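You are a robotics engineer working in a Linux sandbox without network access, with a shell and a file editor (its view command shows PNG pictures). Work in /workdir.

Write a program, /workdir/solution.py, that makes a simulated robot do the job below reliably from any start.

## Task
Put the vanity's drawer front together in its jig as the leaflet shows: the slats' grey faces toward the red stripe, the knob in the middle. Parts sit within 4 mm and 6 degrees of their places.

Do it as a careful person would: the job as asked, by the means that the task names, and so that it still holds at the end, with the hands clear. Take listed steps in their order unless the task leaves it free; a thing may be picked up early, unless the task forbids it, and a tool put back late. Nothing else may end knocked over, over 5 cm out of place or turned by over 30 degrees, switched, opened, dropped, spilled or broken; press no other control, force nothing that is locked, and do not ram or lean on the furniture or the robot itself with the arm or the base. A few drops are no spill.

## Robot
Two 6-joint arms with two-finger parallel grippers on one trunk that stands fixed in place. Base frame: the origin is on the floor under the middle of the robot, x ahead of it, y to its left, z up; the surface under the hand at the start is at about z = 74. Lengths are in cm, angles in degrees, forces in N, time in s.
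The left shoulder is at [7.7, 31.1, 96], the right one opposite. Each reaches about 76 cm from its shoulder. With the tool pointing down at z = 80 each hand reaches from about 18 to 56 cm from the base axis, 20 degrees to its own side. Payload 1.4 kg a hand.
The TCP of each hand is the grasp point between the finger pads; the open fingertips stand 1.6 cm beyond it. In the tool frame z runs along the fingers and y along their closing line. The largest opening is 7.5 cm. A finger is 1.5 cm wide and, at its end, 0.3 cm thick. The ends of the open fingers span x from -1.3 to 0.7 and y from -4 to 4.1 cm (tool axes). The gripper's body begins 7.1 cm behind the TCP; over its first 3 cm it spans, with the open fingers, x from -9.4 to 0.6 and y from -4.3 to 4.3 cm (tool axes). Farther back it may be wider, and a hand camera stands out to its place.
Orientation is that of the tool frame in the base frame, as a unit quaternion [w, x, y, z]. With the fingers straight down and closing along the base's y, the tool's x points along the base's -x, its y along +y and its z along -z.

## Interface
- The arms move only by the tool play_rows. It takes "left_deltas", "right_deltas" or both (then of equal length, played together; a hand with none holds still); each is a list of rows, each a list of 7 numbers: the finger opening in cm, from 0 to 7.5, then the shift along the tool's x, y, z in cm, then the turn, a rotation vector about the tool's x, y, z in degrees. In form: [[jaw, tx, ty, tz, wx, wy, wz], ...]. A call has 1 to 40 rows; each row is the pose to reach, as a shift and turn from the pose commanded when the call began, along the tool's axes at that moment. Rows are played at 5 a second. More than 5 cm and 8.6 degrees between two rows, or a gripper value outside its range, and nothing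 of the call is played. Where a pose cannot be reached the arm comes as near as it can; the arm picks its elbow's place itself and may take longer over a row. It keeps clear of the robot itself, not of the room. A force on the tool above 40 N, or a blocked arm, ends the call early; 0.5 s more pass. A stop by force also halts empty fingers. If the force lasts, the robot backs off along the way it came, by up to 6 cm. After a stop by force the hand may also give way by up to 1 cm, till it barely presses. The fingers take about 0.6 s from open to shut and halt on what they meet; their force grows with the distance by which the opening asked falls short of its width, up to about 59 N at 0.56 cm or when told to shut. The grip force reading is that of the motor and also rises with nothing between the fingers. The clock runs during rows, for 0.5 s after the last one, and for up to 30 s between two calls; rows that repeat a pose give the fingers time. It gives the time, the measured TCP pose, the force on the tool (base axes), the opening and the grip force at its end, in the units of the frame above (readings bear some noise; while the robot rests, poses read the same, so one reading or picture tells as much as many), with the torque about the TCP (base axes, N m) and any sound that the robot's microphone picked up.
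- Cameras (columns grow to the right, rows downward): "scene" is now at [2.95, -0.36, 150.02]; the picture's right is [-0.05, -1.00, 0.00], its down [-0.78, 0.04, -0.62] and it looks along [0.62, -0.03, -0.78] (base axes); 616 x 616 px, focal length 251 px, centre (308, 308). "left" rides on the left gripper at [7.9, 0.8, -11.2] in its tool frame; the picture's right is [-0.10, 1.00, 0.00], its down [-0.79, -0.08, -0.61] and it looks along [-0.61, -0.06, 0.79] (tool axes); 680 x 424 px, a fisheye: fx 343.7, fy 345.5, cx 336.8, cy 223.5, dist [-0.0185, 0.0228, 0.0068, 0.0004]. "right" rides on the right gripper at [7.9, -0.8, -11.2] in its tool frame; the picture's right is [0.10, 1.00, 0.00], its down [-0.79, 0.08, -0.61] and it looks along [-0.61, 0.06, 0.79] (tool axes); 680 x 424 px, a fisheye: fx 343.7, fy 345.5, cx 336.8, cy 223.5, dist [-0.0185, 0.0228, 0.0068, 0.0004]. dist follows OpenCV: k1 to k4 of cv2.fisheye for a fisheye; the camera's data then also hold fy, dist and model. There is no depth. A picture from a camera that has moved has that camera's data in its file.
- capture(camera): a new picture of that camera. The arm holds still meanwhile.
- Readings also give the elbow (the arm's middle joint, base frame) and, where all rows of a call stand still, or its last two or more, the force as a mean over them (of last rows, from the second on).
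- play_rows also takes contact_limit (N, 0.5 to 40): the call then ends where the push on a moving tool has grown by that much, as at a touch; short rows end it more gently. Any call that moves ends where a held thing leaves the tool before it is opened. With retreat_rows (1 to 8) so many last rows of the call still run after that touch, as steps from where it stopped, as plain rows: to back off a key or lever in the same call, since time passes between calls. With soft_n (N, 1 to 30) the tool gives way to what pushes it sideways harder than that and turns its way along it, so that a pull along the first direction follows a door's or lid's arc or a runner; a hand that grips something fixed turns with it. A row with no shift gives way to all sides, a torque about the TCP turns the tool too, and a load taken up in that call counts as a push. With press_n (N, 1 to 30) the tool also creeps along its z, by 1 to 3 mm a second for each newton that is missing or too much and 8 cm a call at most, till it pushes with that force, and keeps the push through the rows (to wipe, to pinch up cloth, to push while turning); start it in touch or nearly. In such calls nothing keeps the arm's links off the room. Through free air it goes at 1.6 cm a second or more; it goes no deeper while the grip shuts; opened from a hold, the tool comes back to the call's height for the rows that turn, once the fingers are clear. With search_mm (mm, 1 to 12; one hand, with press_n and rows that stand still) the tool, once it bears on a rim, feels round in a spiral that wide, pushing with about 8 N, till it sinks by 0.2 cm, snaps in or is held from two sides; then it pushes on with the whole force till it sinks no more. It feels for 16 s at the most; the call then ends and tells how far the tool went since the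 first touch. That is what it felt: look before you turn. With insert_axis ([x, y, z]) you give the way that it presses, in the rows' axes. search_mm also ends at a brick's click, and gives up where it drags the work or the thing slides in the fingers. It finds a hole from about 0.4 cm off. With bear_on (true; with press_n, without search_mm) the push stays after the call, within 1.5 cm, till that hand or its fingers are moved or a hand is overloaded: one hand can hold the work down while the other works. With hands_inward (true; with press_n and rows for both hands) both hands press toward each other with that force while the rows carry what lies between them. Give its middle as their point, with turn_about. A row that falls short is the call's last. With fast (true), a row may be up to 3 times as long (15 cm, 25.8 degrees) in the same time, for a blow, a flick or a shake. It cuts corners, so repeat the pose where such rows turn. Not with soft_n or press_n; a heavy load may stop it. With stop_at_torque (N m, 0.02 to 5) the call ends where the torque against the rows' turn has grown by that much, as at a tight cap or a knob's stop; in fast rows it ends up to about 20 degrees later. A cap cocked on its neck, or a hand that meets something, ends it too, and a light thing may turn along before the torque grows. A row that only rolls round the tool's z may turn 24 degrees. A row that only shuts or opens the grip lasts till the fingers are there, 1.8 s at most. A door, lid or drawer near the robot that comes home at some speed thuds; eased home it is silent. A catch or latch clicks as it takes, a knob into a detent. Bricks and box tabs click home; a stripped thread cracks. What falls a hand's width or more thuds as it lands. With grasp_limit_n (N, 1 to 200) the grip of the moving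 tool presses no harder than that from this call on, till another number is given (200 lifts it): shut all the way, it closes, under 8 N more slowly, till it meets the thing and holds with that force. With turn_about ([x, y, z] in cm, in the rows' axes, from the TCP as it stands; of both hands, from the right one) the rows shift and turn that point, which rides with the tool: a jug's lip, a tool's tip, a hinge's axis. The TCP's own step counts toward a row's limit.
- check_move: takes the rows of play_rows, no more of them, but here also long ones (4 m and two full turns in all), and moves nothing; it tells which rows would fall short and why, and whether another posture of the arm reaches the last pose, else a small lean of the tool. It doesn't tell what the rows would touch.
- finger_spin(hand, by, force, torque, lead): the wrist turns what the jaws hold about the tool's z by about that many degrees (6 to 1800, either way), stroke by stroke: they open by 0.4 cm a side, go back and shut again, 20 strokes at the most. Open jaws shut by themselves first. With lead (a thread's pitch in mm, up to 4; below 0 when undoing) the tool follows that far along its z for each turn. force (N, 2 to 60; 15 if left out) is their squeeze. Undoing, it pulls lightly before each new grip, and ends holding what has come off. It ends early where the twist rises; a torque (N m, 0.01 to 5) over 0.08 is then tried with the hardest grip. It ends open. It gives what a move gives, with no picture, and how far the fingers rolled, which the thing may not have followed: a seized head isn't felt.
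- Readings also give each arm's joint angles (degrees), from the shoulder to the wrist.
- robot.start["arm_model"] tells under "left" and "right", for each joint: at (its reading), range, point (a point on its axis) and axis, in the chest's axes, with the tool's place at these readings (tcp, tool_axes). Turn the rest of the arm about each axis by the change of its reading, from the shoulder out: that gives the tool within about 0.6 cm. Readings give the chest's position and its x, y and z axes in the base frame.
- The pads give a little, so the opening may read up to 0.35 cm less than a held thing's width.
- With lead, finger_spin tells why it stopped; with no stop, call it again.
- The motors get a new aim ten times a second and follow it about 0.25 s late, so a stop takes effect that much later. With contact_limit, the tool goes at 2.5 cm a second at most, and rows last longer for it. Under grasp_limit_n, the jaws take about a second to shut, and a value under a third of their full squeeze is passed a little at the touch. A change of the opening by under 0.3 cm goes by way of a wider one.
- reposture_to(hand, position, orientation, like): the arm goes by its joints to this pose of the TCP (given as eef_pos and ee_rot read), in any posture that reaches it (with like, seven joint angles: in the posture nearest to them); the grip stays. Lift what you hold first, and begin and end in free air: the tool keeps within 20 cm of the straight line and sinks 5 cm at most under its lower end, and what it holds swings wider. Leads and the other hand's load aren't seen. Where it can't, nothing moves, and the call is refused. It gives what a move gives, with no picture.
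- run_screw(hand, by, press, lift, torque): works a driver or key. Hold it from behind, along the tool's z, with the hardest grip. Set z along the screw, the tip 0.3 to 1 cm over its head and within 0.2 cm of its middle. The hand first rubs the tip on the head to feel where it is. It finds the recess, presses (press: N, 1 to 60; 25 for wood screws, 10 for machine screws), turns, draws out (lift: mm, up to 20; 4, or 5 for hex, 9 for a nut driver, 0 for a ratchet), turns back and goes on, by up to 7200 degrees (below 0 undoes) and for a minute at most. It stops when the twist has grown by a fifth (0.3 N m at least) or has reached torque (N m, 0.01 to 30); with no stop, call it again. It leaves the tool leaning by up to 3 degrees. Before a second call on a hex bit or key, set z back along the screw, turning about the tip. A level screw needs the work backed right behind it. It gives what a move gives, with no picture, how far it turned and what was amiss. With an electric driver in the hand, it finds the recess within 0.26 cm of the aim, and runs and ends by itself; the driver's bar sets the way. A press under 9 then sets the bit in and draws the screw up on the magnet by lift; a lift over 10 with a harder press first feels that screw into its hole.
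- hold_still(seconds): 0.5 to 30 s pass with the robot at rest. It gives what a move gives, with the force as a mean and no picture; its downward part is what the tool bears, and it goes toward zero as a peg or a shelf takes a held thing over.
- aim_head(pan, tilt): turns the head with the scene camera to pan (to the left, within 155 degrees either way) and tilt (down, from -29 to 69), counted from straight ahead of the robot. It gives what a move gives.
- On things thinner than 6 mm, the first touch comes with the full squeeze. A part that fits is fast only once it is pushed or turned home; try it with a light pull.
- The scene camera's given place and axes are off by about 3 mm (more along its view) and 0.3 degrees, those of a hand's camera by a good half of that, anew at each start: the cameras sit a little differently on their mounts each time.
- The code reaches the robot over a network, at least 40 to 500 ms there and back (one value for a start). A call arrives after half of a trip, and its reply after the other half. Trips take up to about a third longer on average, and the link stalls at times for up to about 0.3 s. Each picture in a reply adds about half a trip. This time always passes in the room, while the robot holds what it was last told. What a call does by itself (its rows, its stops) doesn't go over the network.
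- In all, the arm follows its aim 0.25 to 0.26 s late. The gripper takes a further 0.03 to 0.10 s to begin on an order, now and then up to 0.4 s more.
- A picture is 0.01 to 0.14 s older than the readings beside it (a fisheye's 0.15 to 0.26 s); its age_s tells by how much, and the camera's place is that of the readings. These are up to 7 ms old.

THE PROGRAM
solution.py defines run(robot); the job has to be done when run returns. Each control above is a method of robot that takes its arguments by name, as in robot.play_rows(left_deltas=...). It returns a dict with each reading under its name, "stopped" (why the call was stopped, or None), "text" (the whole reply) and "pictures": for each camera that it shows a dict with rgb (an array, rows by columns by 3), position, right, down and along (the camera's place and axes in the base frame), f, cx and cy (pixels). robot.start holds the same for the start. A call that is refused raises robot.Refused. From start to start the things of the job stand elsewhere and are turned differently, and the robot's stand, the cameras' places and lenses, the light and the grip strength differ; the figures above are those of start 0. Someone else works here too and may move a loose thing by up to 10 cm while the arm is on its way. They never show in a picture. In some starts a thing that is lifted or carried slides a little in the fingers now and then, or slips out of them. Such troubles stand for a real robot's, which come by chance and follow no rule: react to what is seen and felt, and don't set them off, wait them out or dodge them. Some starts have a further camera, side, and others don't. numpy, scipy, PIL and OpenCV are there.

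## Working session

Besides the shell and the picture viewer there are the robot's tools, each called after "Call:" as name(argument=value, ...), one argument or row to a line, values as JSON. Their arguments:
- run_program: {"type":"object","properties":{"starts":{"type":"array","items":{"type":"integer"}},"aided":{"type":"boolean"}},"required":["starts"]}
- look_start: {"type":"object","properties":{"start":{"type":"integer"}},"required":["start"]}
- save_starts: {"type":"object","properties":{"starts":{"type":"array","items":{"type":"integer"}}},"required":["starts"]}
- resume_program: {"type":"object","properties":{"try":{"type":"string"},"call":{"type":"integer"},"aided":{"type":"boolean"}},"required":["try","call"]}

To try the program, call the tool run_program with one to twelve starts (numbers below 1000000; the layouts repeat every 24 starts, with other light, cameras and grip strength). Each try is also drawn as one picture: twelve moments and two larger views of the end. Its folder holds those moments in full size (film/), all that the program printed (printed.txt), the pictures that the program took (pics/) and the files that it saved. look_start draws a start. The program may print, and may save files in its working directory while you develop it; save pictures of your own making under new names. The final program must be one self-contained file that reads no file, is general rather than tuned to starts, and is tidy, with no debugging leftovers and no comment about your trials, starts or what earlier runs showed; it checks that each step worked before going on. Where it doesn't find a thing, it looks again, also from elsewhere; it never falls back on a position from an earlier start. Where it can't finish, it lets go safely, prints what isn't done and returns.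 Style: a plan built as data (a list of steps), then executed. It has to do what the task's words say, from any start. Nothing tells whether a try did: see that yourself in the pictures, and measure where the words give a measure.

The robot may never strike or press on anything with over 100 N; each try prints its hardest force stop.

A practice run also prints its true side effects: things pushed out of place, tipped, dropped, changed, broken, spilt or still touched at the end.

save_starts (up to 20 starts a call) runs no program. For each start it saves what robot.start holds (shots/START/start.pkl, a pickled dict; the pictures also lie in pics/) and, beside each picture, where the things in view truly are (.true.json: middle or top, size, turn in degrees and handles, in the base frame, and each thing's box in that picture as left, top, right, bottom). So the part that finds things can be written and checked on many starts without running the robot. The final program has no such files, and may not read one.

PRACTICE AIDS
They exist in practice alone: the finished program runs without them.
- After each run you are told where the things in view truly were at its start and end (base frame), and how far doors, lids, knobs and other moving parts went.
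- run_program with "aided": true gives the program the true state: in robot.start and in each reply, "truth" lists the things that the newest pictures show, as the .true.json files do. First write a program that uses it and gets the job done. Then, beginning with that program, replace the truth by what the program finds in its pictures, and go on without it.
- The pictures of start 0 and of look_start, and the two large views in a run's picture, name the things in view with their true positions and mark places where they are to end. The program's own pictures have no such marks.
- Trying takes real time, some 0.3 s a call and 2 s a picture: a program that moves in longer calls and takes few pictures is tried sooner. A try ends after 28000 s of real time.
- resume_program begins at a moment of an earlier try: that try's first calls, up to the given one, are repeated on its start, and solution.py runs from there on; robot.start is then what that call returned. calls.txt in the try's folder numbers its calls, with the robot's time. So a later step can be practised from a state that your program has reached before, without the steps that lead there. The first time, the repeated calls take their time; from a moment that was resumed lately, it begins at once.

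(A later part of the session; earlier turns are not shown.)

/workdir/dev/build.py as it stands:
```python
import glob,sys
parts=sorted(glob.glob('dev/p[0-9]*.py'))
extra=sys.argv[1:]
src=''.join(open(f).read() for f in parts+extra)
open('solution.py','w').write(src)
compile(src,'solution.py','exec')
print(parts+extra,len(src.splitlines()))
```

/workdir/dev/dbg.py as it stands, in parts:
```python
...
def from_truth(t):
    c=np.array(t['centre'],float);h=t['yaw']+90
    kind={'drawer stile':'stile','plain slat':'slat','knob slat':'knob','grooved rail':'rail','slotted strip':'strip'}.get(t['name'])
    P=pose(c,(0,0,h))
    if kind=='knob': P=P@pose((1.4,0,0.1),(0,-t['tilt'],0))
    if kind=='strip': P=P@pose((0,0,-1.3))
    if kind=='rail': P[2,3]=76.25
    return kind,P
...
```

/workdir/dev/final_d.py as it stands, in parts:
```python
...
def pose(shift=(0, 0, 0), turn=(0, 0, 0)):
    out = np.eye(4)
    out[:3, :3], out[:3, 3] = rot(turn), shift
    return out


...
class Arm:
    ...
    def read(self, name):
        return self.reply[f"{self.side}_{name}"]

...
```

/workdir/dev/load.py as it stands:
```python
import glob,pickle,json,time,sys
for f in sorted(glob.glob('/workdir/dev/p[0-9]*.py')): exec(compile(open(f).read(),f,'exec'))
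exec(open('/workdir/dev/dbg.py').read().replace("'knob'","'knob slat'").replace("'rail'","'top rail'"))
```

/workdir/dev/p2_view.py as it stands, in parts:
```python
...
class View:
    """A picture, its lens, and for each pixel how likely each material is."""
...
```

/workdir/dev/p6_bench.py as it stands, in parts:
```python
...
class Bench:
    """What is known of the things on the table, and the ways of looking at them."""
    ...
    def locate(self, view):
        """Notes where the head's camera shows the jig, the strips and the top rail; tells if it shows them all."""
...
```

Call:
save_starts(
  starts=[2020,2021,2022,2023,2024,2025,2026,2027,2028,2029,2030,2031,2032,2033,2034,2035,2036,2037,2038,2039],
)

```text
shots/2020: start.pkl, pics/000_scene.true.json, pics/000_right.true.json, pics/000_left.true.json
shots/2021: start.pkl, pics/000_scene.true.json, pics/000_right.true.json, pics/000_left.true.json
shots/2022: start.pkl, pics/000_scene.true.json, pics/000_right.true.json, pics/000_left.true.json
shots/2023: start.pkl, pics/000_scene.true.json, pics/000_right.true.json, pics/000_left.true.json
shots/2024: start.pkl, pics/000_scene.true.json, pics/000_right.true.json, pics/000_left.true.json
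shots/2025: start.pkl, pics/000_scene.true.json, pics/000_right.true.json, pics/000_left.true.json
shots/2026: start.pkl, pics/000_scene.true.json, pics/000_right.true.json, pics/000_left.true.json, pics/000_side.true.json
shots/2027: start.pkl, pics/000_scene.true.json, pics/000_right.true.json, pics/000_left.true.json
shots/2028: start.pkl, pics/000_scene.true.json, pics/000_right.true.json, pics/000_left.true.json
shots/2029: start.pkl, pics/000_scene.true.json, pics/000_right.true.json, pics/000_left.true.json
shots/2030: start.pkl, pics/000_scene.true.json, pics/000_right.true.json, pics/000_left.true.json
shots/2031: start.pkl, pics/000_scene.true.json, pics/000_right.true.json, pics/000_left.true.json
shots/2032: start.pkl, pics/000_scene.true.json, pics/000_right.true.json, pics/000_left.true.json
shots/2033: start.pkl, pics/000_scene.true.json, pics/000_right.true.json, pics/000_left.true.json
shots/2034: start.pkl, pics/000_scene.true.json, pics/000_right.true.json, pics/000_left.true.json
shots/2035: start.pkl, pics/000_scene.true.json, pics/000_right.true.json, pics/000_left.true.json
shots/2036: start.pkl, pics/000_scene.true.json, pics/000_right.true.json, pics/000_left.true.json
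shots/2037: start.pkl, pics/000_scene.true.json, pics/000_right.true.json, pics/000_left.true.json, pics/000_side.true.json
shots/2038: start.pkl, pics/000_scene.true.json, pics/000_right.true.json, pics/000_left.true.json
shots/2039: start.pkl, pics/000_scene.true.json, pics/000_right.true.json, pics/000_left.true.json
```

Call:
save_starts(
  starts=[2040,2041,2042,2043,2044,2045,2046,2047,2048,2049,2050,2051,2052,2053,2054,2055,2056,2057,2058,2059],
)

```text
shots/2040: start.pkl, pics/000_scene.true.json, pics/000_right.true.json, pics/000_left.true.json
shots/2041: start.pkl, pics/000_scene.true.json, pics/000_right.true.json, pics/000_left.true.json
shots/2042: start.pkl, pics/000_scene.true.json, pics/000_right.true.json, pics/000_left.true.json
shots/2043: start.pkl, pics/000_scene.true.json, pics/000_right.true.json, pics/000_left.true.json
shots/2044: start.pkl, pics/000_scene.true.json, pics/000_right.true.json, pics/000_left.true.json
shots/2045: start.pkl, pics/000_scene.true.json, pics/000_right.true.json, pics/000_left.true.json, pics/000_side.true.json
shots/2046: start.pkl, pics/000_scene.true.json, pics/000_right.true.json, pics/000_left.true.json
shots/2047: start.pkl, pics/000_scene.true.json, pics/000_right.true.json, pics/000_left.true.json
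shots/2048: start.pkl, pics/000_scene.true.json, pics/000_right.true.json, pics/000_left.true.json
shots/2049: start.pkl, pics/000_scene.true.json, pics/000_right.true.json, pics/000_left.true.json
shots/2050: start.pkl, pics/000_scene.true.json, pics/000_right.true.json, pics/000_left.true.json
shots/2051: start.pkl, pics/000_scene.true.json, pics/000_right.true.json, pics/000_left.true.json
shots/2052: start.pkl, pics/000_scene.true.json, pics/000_right.true.json, pics/000_left.true.json
shots/2053: start.pkl, pics/000_scene.true.json, pics/000_right.true.json, pics/000_left.true.json
shots/2054: start.pkl, pics/000_scene.true.json, pics/000_right.true.json, pics/000_left.true.json
shots/2055: start.pkl, pics/000_scene.true.json, pics/000_right.true.json, pics/000_left.true.json, pics/000_side.true.json
shots/2056: start.pkl, pics/000_scene.true.json, pics/000_right.true.json, pics/000_left.true.json
shots/2057: start.pkl, pics/000_scene.true.json, pics/000_right.true.json, pics/000_left.true.json, pics/000_side.true.json
shots/2058: start.pkl, pics/000_scene.true.json, pics/000_right.true.json, pics/000_left.true.json
shots/2059: start.pkl, pics/000_scene.true.json, pics/000_right.true.json, pics/000_left.true.json
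```

Call:
save_starts(
  starts=[2060,2061,2062,2063,2064,2065,2066,2067,2068,2069,2070,2071,2072,2073,2074,2075,2076,2077,2078,2079],
)

```text
shots/2060: start.pkl, pics/000_scene.true.json, pics/000_right.true.json, pics/000_left.true.json
shots/2061: start.pkl, pics/000_scene.true.json, pics/000_right.true.json, pics/000_left.true.json
shots/2062: start.pkl, pics/000_scene.true.json, pics/000_right.true.json, pics/000_left.true.json
shots/2063: start.pkl, pics/000_scene.true.json, pics/000_right.true.json, pics/000_left.true.json
shots/2064: start.pkl, pics/000_scene.true.json, pics/000_right.true.json, pics/000_left.true.json
shots/2065: start.pkl, pics/000_scene.true.json, pics/000_right.true.json, pics/000_left.true.json
shots/2066: start.pkl, pics/000_scene.true.json, pics/000_right.true.json, pics/000_left.true.json
shots/2067: start.pkl, pics/000_scene.true.json, pics/000_right.true.json, pics/000_left.true.json
shots/2068: start.pkl, pics/000_scene.true.json, pics/000_right.true.json, pics/000_left.true.json
shots/2069: start.pkl, pics/000_scene.true.json, pics/000_right.true.json, pics/000_left.true.json
shots/2070: start.pkl, pics/000_scene.true.json, pics/000_right.true.json, pics/000_left.true.json
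shots/2071: start.pkl, pics/000_scene.true.json, pics/000_right.true.json, pics/000_left.true.json
shots/2072: start.pkl, pics/000_scene.true.json, pics/000_right.true.json, pics/000_left.true.json
shots/2073: start.pkl, pics/000_scene.true.json, pics/000_right.true.json, pics/000_left.true.json
shots/2074: start.pkl, pics/000_scene.true.json, pics/000_right.true.json, pics/000_left.true.json
shots/2075: start.pkl, pics/000_scene.true.json, pics/000_right.true.json, pics/000_left.true.json
shots/2076: start.pkl, pics/000_scene.true.json, pics/000_right.true.json, pics/000_left.true.json
shots/2077: start.pkl, pics/000_scene.true.json, pics/000_right.true.json, pics/000_left.true.json
shots/2078: start.pkl, pics/000_scene.true.json, pics/000_right.true.json, pics/000_left.true.json
shots/2079: start.pkl, pics/000_scene.true.json, pics/000_right.true.json, pics/000_left.true.json
```

Call:
save_starts(
  starts=[2080,2081,2082,2083,2084,2085,2086,2087,2088,2089,2090,2091,2092,2093,2094,2095,2096,2097,2098,2099],
)

```text
shots/2080: start.pkl, pics/000_scene.true.json, pics/000_right.true.json, pics/000_left.true.json
shots/2081: start.pkl, pics/000_scene.true.json, pics/000_right.true.json, pics/000_left.true.json
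shots/2082: start.pkl, pics/000_scene.true.json, pics/000_right.true.json, pics/000_left.true.json
shots/2083: start.pkl, pics/000_scene.true.json, pics/000_right.true.json, pics/000_left.true.json
shots/2084: start.pkl, pics/000_scene.true.json, pics/000_right.true.json, pics/000_left.true.json
shots/2085: start.pkl, pics/000_scene.true.json, pics/000_right.true.json, pics/000_left.true.json
shots/2086: start.pkl, pics/000_scene.true.json, pics/000_right.true.json, pics/000_left.true.json
shots/2087: start.pkl, pics/000_scene.true.json, pics/000_right.true.json, pics/000_left.true.json
shots/2088: start.pkl, pics/000_scene.true.json, pics/000_right.true.json, pics/000_left.true.json, pics/000_side.true.json
shots/2089: start.pkl, pics/000_scene.true.json, pics/000_right.true.json, pics/000_left.true.json
shots/2090: start.pkl, pics/000_scene.true.json, pics/000_right.true.json, pics/000_left.true.json
shots/2091: start.pkl, pics/000_scene.true.json, pics/000_right.true.json, pics/000_left.true.json
shots/2092: start.pkl, pics/000_scene.true.json, pics/000_right.true.json, pics/000_left.true.json
shots/2093: start.pkl, pics/000_scene.true.json, pics/000_right.true.json, pics/000_left.true.json
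shots/2094: start.pkl, pics/000_scene.true.json, pics/000_right.true.json, pics/000_left.true.json
shots/2095: start.pkl, pics/000_scene.true.json, pics/000_right.true.json, pics/000_left.true.json
shots/2096: start.pkl, pics/000_scene.true.json, pics/000_right.true.json, pics/000_left.true.json
shots/2097: start.pkl, pics/000_scene.true.json, pics/000_right.true.json, pics/000_left.true.json
shots/2098: start.pkl, pics/000_scene.true.json, pics/000_right.true.json, pics/000_left.true.json
shots/2099: start.pkl, pics/000_scene.true.json, pics/000_right.true.json, pics/000_left.true.json
```

Call:
save_starts(
  starts=[2100,2101,2102,2103,2104,2105,2106,2107,2108,2109,2110,2111,2112,2113,2114,2115,2116,2117,2118,2119],
)

```text
shots/2100: start.pkl, pics/000_scene.true.json, pics/000_right.true.json, pics/000_left.true.json
shots/2101: start.pkl, pics/000_scene.true.json, pics/000_right.true.json, pics/000_left.true.json
shots/2102: start.pkl, pics/000_scene.true.json, pics/000_right.true.json, pics/000_left.true.json
shots/2103: start.pkl, pics/000_scene.true.json, pics/000_right.true.json, pics/000_left.true.json, pics/000_side.true.json
shots/2104: start.pkl, pics/000_scene.true.json, pics/000_right.true.json, pics/000_left.true.json
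shots/2105: start.pkl, pics/000_scene.true.json, pics/000_right.true.json, pics/000_left.true.json
shots/2106: start.pkl, pics/000_scene.true.json, pics/000_right.true.json, pics/000_left.true.json
shots/2107: start.pkl, pics/000_scene.true.json, pics/000_right.true.json, pics/000_left.true.json
shots/2108: start.pkl, pics/000_scene.true.json, pics/000_right.true.json, pics/000_left.true.json
shots/2109: start.pkl, pics/000_scene.true.json, pics/000_right.true.json, pics/000_left.true.json
shots/2110: start.pkl, pics/000_scene.true.json, pics/000_right.true.json, pics/000_left.true.json
shots/2111: start.pkl, pics/000_scene.true.json, pics/000_right.true.json, pics/000_left.true.json
shots/2112: start.pkl, pics/000_scene.true.json, pics/000_right.true.json, pics/000_left.true.json
shots/2113: start.pkl, pics/000_scene.true.json, pics/000_right.true.json, pics/000_left.true.json
shots/2114: start.pkl, pics/000_scene.true.json, pics/000_right.true.json, pics/000_left.true.json
shots/2115: start.pkl, pics/000_scene.true.json, pics/000_right.true.json, pics/000_left.true.json
shots/2116: start.pkl, pics/000_scene.true.json, pics/000_right.true.json, pics/000_left.true.json
shots/2117: start.pkl, pics/000_scene.true.json, pics/000_right.true.json, pics/000_left.true.json
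shots/2118: start.pkl, pics/000_scene.true.json, pics/000_right.true.json, pics/000_left.true.json
shots/2119: start.pkl, pics/000_scene.true.json, pics/000_right.true.json, pics/000_left.true.json
```

Call:
save_starts(
  starts=[2120,2121,2122,2123,2124,2125,2126,2127,2128,2129,2130,2131,2132,2133,2134,2135,2136,2137,2138,2139],
)

```text
shots/2120: start.pkl, pics/000_scene.true.json, pics/000_right.true.json, pics/000_left.true.json
shots/2121: start.pkl, pics/000_scene.true.json, pics/000_right.true.json, pics/000_left.true.json
shots/2122: start.pkl, pics/000_scene.true.json, pics/000_right.true.json, pics/000_left.true.json, pics/000_side.true.json
shots/2123: start.pkl, pics/000_scene.true.json, pics/000_right.true.json, pics/000_left.true.json
shots/2124: start.pkl, pics/000_scene.true.json, pics/000_right.true.json, pics/000_left.true.json
shots/2125: start.pkl, pics/000_scene.true.json, pics/000_right.true.json, pics/000_left.true.json
shots/2126: start.pkl, pics/000_scene.true.json, pics/000_right.true.json, pics/000_left.true.json
shots/2127: start.pkl, pics/000_scene.true.json, pics/000_right.true.json, pics/000_left.true.json
shots/2128: start.pkl, pics/000_scene.true.json, pics/000_right.true.json, pics/000_left.true.json
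shots/2129: start.pkl, pics/000_scene.true.json, pics/000_right.true.json, pics/000_left.true.json
shots/2130: start.pkl, pics/000_scene.true.json, pics/000_right.true.json, pics/000_left.true.json
shots/2131: start.pkl, pics/000_scene.true.json, pics/000_right.true.json, pics/000_left.true.json
shots/2132: start.pkl, pics/000_scene.true.json, pics/000_right.true.json, pics/000_left.true.json
shots/2133: start.pkl, pics/000_scene.true.json, pics/000_right.true.json, pics/000_left.true.json, pics/000_side.true.json
shots/2134: start.pkl, pics/000_scene.true.json, pics/000_right.true.json, pics/000_left.true.json
shots/2135: start.pkl, pics/000_scene.true.json, pics/000_right.true.json, pics/000_left.true.json
shots/2136: start.pkl, pics/000_scene.true.json, pics/000_right.true.json, pics/000_left.true.json
shots/2137: start.pkl, pics/000_scene.true.json, pics/000_right.true.json, pics/000_left.true.json
shots/2138: start.pkl, pics/000_scene.true.json, pics/000_right.true.json, pics/000_left.true.json
shots/2139: start.pkl, pics/000_scene.true.json, pics/000_right.true.json, pics/000_left.true.json
```

Call:
save_starts(
  starts=[2140,2141,2142,2143,2144,2145,2146,2147,2148,2149,2150,2151,2152,2153,2154,2155,2156,2157,2158,2159],
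)

```text
shots/2140: start.pkl, pics/000_scene.true.json, pics/000_right.true.json, pics/000_left.true.json
shots/2141: start.pkl, pics/000_scene.true.json, pics/000_right.true.json, pics/000_left.true.json
shots/2142: start.pkl, pics/000_scene.true.json, pics/000_right.true.json, pics/000_left.true.json
shots/2143: start.pkl, pics/000_scene.true.json, pics/000_right.true.json, pics/000_left.true.json
shots/2144: start.pkl, pics/000_scene.true.json, pics/000_right.true.json, pics/000_left.true.json
shots/2145: start.pkl, pics/000_scene.true.json, pics/000_right.true.json, pics/000_left.true.json
shots/2146: start.pkl, pics/000_scene.true.json, pics/000_right.true.json, pics/000_left.true.json
shots/2147: start.pkl, pics/000_scene.true.json, pics/000_right.true.json, pics/000_left.true.json, pics/000_side.true.json
shots/2148: start.pkl, pics/000_scene.true.json, pics/000_right.true.json, pics/000_left.true.json
shots/2149: start.pkl, pics/000_scene.true.json, pics/000_right.true.json, pics/000_left.true.json
shots/2150: start.pkl, pics/000_scene.true.json, pics/000_right.true.json, pics/000_left.true.json
shots/2151: start.pkl, pics/000_scene.true.json, pics/000_right.true.json, pics/000_left.true.json, pics/000_side.true.json
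shots/2152: start.pkl, pics/000_scene.true.json, pics/000_right.true.json, pics/000_left.true.json, pics/000_side.true.json
shots/2153: start.pkl, pics/000_scene.true.json, pics/000_right.true.json, pics/000_left.true.json
shots/2154: start.pkl, pics/000_scene.true.json, pics/000_right.true.json, pics/000_left.true.json
shots/2155: start.pkl, pics/000_scene.true.json, pics/000_right.true.json, pics/000_left.true.json
shots/2156: start.pkl, pics/000_scene.true.json, pics/000_right.true.json, pics/000_left.true.json
shots/2157: start.pkl, pics/000_scene.true.json, pics/000_right.true.json, pics/000_left.true.json
shots/2158: start.pkl, pics/000_scene.true.json, pics/000_right.true.json, pics/000_left.true.json
shots/2159: start.pkl, pics/000_scene.true.json, pics/000_right.true.json, pics/000_left.true.json
```

```bash
cd /workdir; cat runs/041_*/printed.txt; for d in runs/041_*; do echo $d; echo -n " lowest jig support: "; grep -o " jig:0\.[0-9]*" $d/log.txt | sort | head -4 | tr '\n' ' '; echo; echo -n " lowest best: "; grep "best" $d/log.txt | sed 's/.*\] //' | awk -F: '{print $2" "$1}' | sort | head -4 | tr '\n' ';'; echo; echo -n " covered: "; grep covered $d/log.txt | awk '{print $NF}' | sort | head -5 | tr '\n' ' '; echo; done; python3 dev/t_tint4.py 2000 'none'
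```

```text
runs/041_start1094
 lowest jig support:  jig:0.86  jig:0.88  jig:0.90  jig:0.92 
 lowest best: 0.70 strip;0.81 strip;0.84 slat;0.86 slat;
 covered: 
runs/041_start173
 lowest jig support:  jig:0.74  jig:0.87  jig:0.89  jig:0.91 
 lowest best: 0.70 strip;0.72 slat;0.75 slat;0.78 slat;
 covered: 
runs/041_start188
 lowest jig support:  jig:0.47  jig:0.81  jig:0.90  jig:0.91 
 lowest best: 0.70 strip;0.74 slat;0.77 knob slat;0.78 slat;
 covered: 
scene 160
   rg      2110:-0.33 2151:-0.29 2150:-0.27 2006:-0.27 .. med -0.19 .. 2082:-0.10 2065:-0.10 2063:-0.10 2115:-0.09
   bg      2115:-0.23 2147:-0.23 2128:-0.22 2022:-0.22 .. med -0.15 .. 2069:-0.06 2010:-0.06 2139:-0.05 2020:-0.04
   level   2138:4.03 2074:4.07 2098:4.07 2008:4.08 .. med 4.32 .. 2113:4.52 2110:4.53 2123:4.54 2107:4.54
   share   2071:0.64 2109:0.65 2016:0.65 2023:0.66 .. med 0.75 .. 2144:0.80 2139:0.80 2067:0.80 2066:0.81
   rival   2052:0.07 2063:0.07 2115:0.07 2028:0.07 .. med 0.09 .. 2084:0.15 2109:0.17 2071:0.19 2016:0.19
   shift   2040:0.01 2007:0.01 2074:0.01 2089:0.01 .. med 0.02 .. 2004:0.03 2132:0.03 2022:0.03 2142:0.03
   grain%  2123:0.89 2072:0.91 2088:0.92 2107:0.94 .. med 1.13 .. 2042:1.41 2156:1.45 2138:1.46 2008:1.50
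   sharp   2086:1.72 2087:1.72 2129:1.73 2109:1.73 .. med 1.91 .. 2115:2.22 2139:2.22 2014:2.24 2134:2.26
   sat%    2003:0.00 2011:0.00 2027:0.00 2105:0.00 .. med 0.19 .. 2061:3.90 2117:4.99 2043:5.16 2013:8.04
   worst rival/share 0.30
left 160
   rg      2037:-0.27 2031:-0.27 2139:-0.27 2004:-0.27 .. med -0.19 .. 2115:-0.12 2130:-0.11 2153:-0.10 2078:-0.05
   bg      2146:-0.24 2022:-0.24 2078:-0.23 2043:-0.23 .. med -0.14 .. 2037:-0.07 2069:-0.06 2094:-0.06 2139:-0.04
   level   2083:4.01 2141:4.20 2127:4.20 2115:4.25 .. med 4.44 .. 2123:4.65 2068:4.65 2137:4.65 2072:4.67
   share   2060:0.60 2136:0.60 2088:0.61 2132:0.61 .. med 0.67 .. 2024:0.76 2120:0.76 2096:0.76 2144:0.77
   rival   2144:0.09 2075:0.10 2024:0.11 2147:0.11 .. med 0.15 .. 2079:0.19 2132:0.20 2109:0.20 2060:0.20
   shift   2117:0.00 2033:0.00 2023:0.01 2129:0.01 .. med 0.02 .. 2130:0.03 2153:0.03 2046:0.03 2012:0.03
   grain%  2072:0.73 2123:0.73 2009:0.74 2150:0.75 .. med 0.87 .. 2022:1.04 2127:1.05 2141:1.06 2083:1.28
   sharp   2032:1.38 2039:1.40 2021:1.41 2071:1.41 .. med 1.59 .. 2107:1.78 2139:1.81 2067:1.89 2091:1.90
   sat%    2000:0.00 2001:0.00 2002:0.00 2004:0.00 .. med 0.00 .. 2130:2.54 2124:3.40 2153:3.79 2123:7.08
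   worst rival/share 0.34
right 160
   rg      2094:-0.29 2008:-0.25 2020:-0.25 2106:-0.24 .. med -0.18 .. 2023:-0.10 2070:-0.10 2014:-0.09 2126:-0.08
   bg      2152:-0.24 2043:-0.24 2126:-0.23 2128:-0.23 .. med -0.15 .. 2139:-0.06 2016:-0.05 2020:-0.04 2094:-0.03
   level   2034:4.02 2055:4.05 2115:4.05 2076:4.06 .. med 4.28 .. 2110:4.55 2071:4.58 2112:4.60 2047:4.62
   share   2024:0.53 2065:0.54 2072:0.54 2051:0.54 .. med 0.64 .. 2048:0.74 2147:0.74 2140:0.75 2096:0.76
   rival   2147:0.10 2116:0.11 2048:0.11 2094:0.12 .. med 0.19 .. 2062:0.24 2051:0.24 2157:0.24 2024:0.25
   shift   2016:0.01 2122:0.01 2060:0.01 2108:0.01 .. med 0.02 .. 2145:0.03 2126:0.03 2132:0.03 2087:0.04
   grain%  2071:0.77 2110:0.84 2020:0.87 2107:0.88 .. med 1.07 .. 2108:1.28 2141:1.29 2070:1.29 2076:1.32
   sharp   2155:1.40 2020:1.41 2094:1.41 2083:1.43 .. med 1.63 .. 2012:1.81 2049:1.81 2150:1.82 2157:1.88
   sat%    2000:0.00 2001:0.00 2003:0.00 2004:0.00 .. med 0.00 .. 2110:3.23 2047:3.59 2075:3.67 2112:4.22
   worst rival/share 0.48
```

```bash
cd /workdir; grep -n -B4 -A6 " jig:0.47" runs/041_start188/log.txt | cut -c1-200; cat > dev/t_locate.py <<'E'
exec(open('dev/load.py').read())
import os
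class R: pass
ks=sorted(int(k) for k in os.listdir('shots') if int(k)>=int(sys.argv[2]))[int(sys.argv[1])::2]
worst=0;bad=[]
for k in ks:
    r=R(); r.start=pickle.load(open(f'shots/{k}/start.pkl','rb')); b=Bench(r)
    ok=b.locate(View(r.start['pictures']['scene'],None,(),b.table_tints['scene']))
    tr=[from_truth(t) for t in json.load(open(f'shots/{k}/pics/000_scene.true.json'))['things']]+[('jig',pose((48,-5,74)))]
    e=[min([np.linalg.norm((P-t.local)[:2,3]) for kk,P in tr if kk==t.name]+[99]) for t in (b.jig,b.rail,*b.strips.values()) if t]
    e=[x for x in e if x<30]
    if not ok or max(e)>2: bad.append((k,ok,np.round(e,1)))
    else: worst=max(worst,max(e))
print(len(ks),'worst',round(worst,2),'bad',bad)
E
python3 dev/t_locate.py 0 2000 > /tmp/a.txt & python3 dev/t_locate.py 1 2000 >/tmp/b.txt; wait; cat /tmp/a.txt /tmp/b.txt
```

```text
556- right go<rise n34 t550.4 at [ 35.49 -32.4   83.31] err [-0.01 -0.05  0.05] F[-0.5, 0.7, 0.4] w4.19 
557-   hold right [  0.     0.     1.   110.4  110.4  -29.58] 2.0 2.2 proper tool z [ 0.22 -0.45 -0.87]
558-== take [] 593s
559-   truth drsti [48.0, 5.0, 83.0] y0 t0 | plsla [48.0, 1.5, 82.9] y0 t0 | plsla [48.0, -1.7, 82.9] y0 t0 | knsla [46.5, -5.0, 82.9] y0 t1 | plsla [48.0, -11.5, 82.9] y0 t0 | plsla [48.0, -8.3, 82.9
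560:  fit#92 r24 jig:0.47 top rail:0.97
561-      tool [ 0.03 -0.01  0.01 -0.04 -0.09 -0.03] 
562-      top rail [ 0.13  0.19  0.    0.   -0.   -0.11]  at [ 37.07 -35.25  76.25   0.    -0.    26.25]
563- right go<take n18 t555.0 at [ 36.99 -35.17  77.28] err [-0.08  0.08  0.03] F[0.2, 1.0, -0.4] w4.19 
564-   truth drsti [48.0, 5.0, 83.0] y0 t0 | plsla [48.0, 1.5, 82.9] y0 t0 | plsla [48.0, -1.7, 82.9] y0 t0 | knsla [46.5, -5.0, 82.9] y0 t1 | plsla [48.0, -11.5, 82.9] y0 t0 | plsla [48.0, -8.3, 82.9
565-  fit#93 r9 top rail:0.97
566-      tool [-0.08 -0.06 -0.15 -0.    0.19  0.02] 
80 worst 1.05 bad [(2008, False, array([0.2, 0.2])), (2016, False, array([0.2, 0. ])), (2020, False, array([0.4, 0.6, 0.1])), (2022, False, array([1.2, 1. , 1.3])), (2032, False, array([0.3, 0.1])), (2040, False, array([0.4, 0.4, 0.4])), (2044, False, array([0.2, 0.1, 0.1])), (2048, False, array([0.1, 0.1])), (2082, False, array([0.4, 0.4])), (2084, False, array([0.2, 0. , 0.6])), (2094, False, array([0.6, 0.5, 0.7])), (2096, False, array([0.7, 0.7])), (2116, False, array([0.1, 0.1, 0.2])), (2122, False, array([0.2, 0.1, 0.1])), (2128, False, array([0.6, 0.7])), (2140, False, array([0.5, 0.4, 0.5])), (2158, False, array([0.2, 0.3, 0.4]))]
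80 worst 1.35 bad [(2011, False, array([0.5, 0.7])), (2015, False, array([0. , 0.2, 0.3])), (2035, False, array([0.7, 0.7, 0.7])), (2055, False, array([0.4, 0.4, 0.3])), (2059, False, array([0.4, 0.4, 0.4])), (2071, False, array([0.7, 0.6, 0.8])), (2089, False, array([0.6, 0.5, 0.7])), (2097, False, array([0.4, 0.1, 0.6])), (2103, False, array([0.7, 0.7])), (2109, False, array([0.2, 0.1, 0.3])), (2113, False, array([0.4, 0.4, 0.5])), (2131, False, array([0.5, 0.5, 0.7])), (2135, False, array([0.2, 0.1, 0.4])), (2143, False, array([0.3, 0.2, 0.2])), (2145, False, array([0.6, 0.6])), (2147, False, array([0.4, 0.3])), (2159, False, array([0.4, 2.7, 0.4]))]
```

```bash
cd /workdir; python3 - <<'E'
from PIL import Image, ImageDraw
ks=[2008,2016,2020,2022,2032,2040,2044,2011,2015,2035,2159,2147]
W=Image.new('RGB',(616*3,230*4))
for i,k in enumerate(ks):
    im=Image.open(f'shots/{k}/pics/000_scene.png').convert('RGB').crop((0,200,616,430)); ImageDraw.Draw(im).text((3,3),str(k),fill=(255,255,0)); W.paste(im,((i%3)*616,(i//3)*230))
W.save('v/a.png')
E
for d in runs/0{37,38,40,41}_*; do echo -n "$(ls $d/pics | grep -c scene.png) "; done; echo; grep -c aim_head runs/0{37,38,40,41}_*/calls.txt | grep -v ":0"
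```

```text
2 2 2 2 2 2 2 2 2 2 2 2 2 2 2 2 2 2 2 2 2 2 2 2 11 2 2 2 2 2 2 2 2 
```

View /workdir/v/a.png

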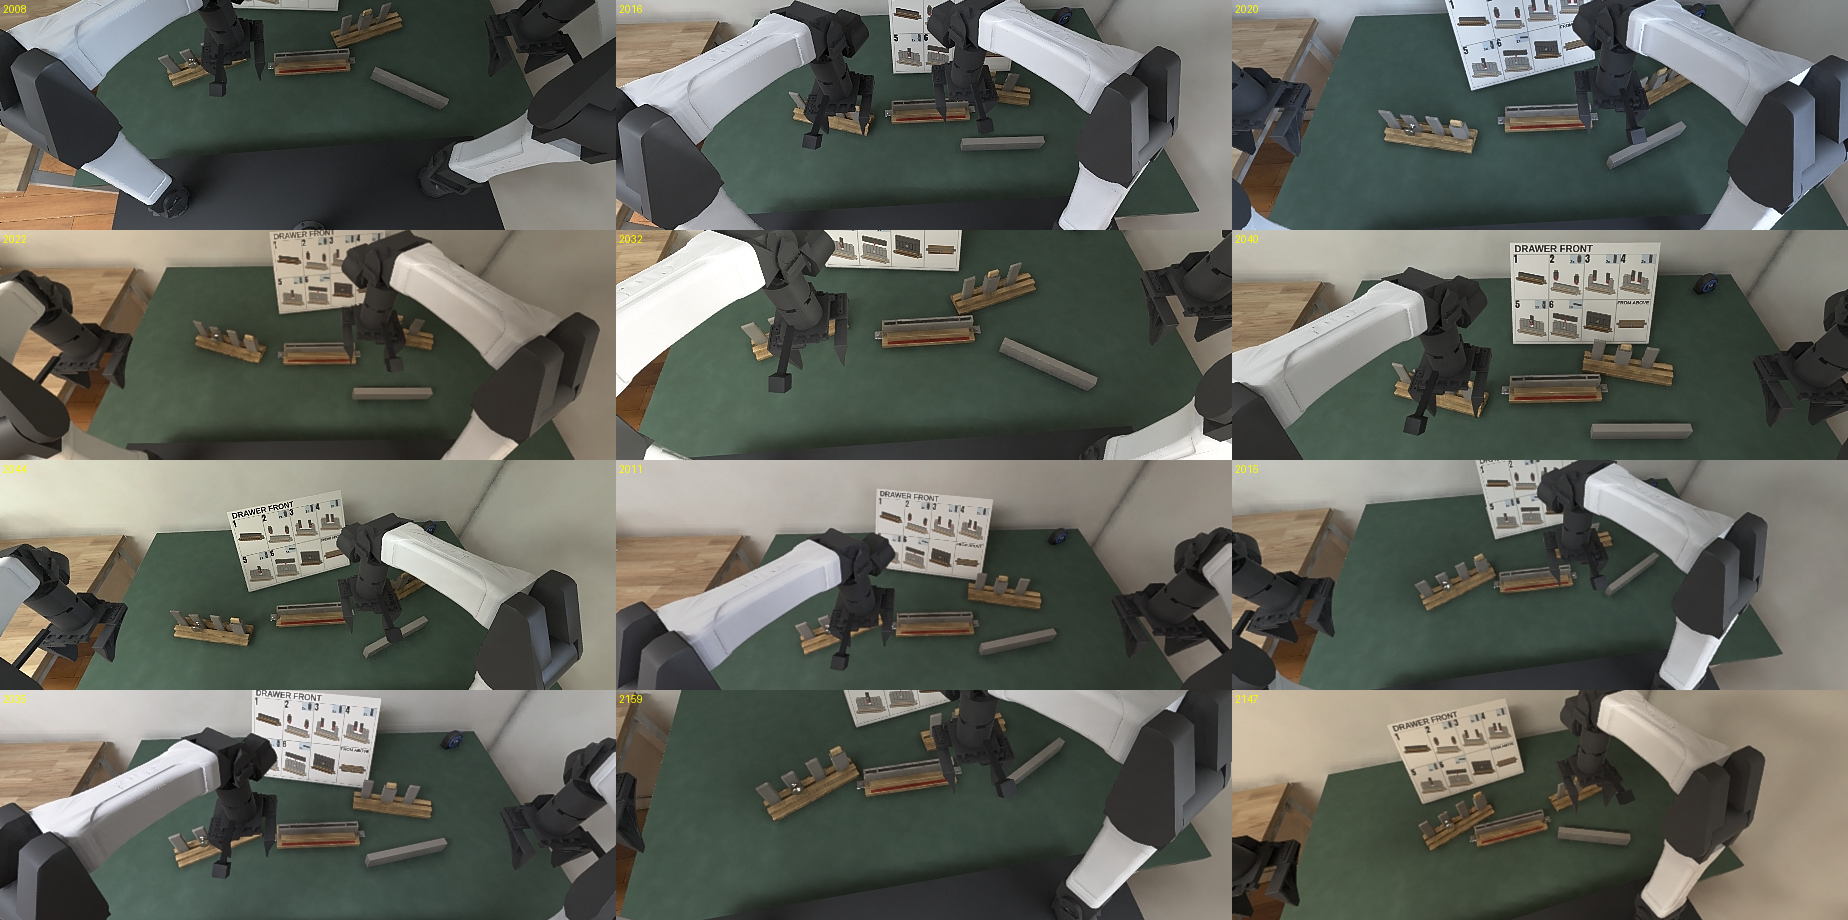

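```bash
cd /workdir; python3 dev/build.py; python3 dev/unused.py; cp solution.py dev/final_e.py; diff dev/final_d.py dev/final_e.py
```

```text
['dev/p1_geom.py', 'dev/p1b_shapes.py', 'dev/p2_view.py', 'dev/p3_find.py', 'dev/p4_arm.py', 'dev/p5_holds.py', 'dev/p6_bench.py', 'dev/p7_job.py'] 1720
{100: 192, 110: 85, 120: 0, 125: 0, 130: 0}
263a264,267
> def commonest(tints):
>     return tints[(np.abs(tints - tints[:, None]).max(2) < 0.06).sum(1).argmax()]
> 
> 
265,270c269,271
<     """The table's tint and log brightness in a picture: of the green near the usual tint, or else the commonest."""
<     green = (tint.sum(2) < -0.14) & (tint[..., 0] < 0.03) & (level > 3.4)
<     if usual is None:
<         usual = np.median(tint[green], axis=0) if green.any() else np.array(TINTS[TABLE][:2])
<     green &= np.abs(tint - usual).max(2) < 0.1
<     return (np.median(tint[green], axis=0), np.median(level[green])) if green.sum() > 2000 else (usual, 4.3)
---
>     """The table's tint and log brightness in a picture: those of the pixels that have about its usual tint."""
>     table = (np.abs(tint - usual).max(2) < 0.1) & (level > 3.4)
>     return (np.median(tint[table], axis=0), np.median(level[table])) if table.sum() > 2000 else (usual, 4.3)
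284a286,288
>         if table_tint is None:
>             pixels = self.pixels(box(np.arange(25, 60, 1.5), np.arange(-50, 50, 1.5), [TABLE_Z]))
>             table_tint = commonest(sample(tint, pixels[None, self.inside(pixels)])[0])
```

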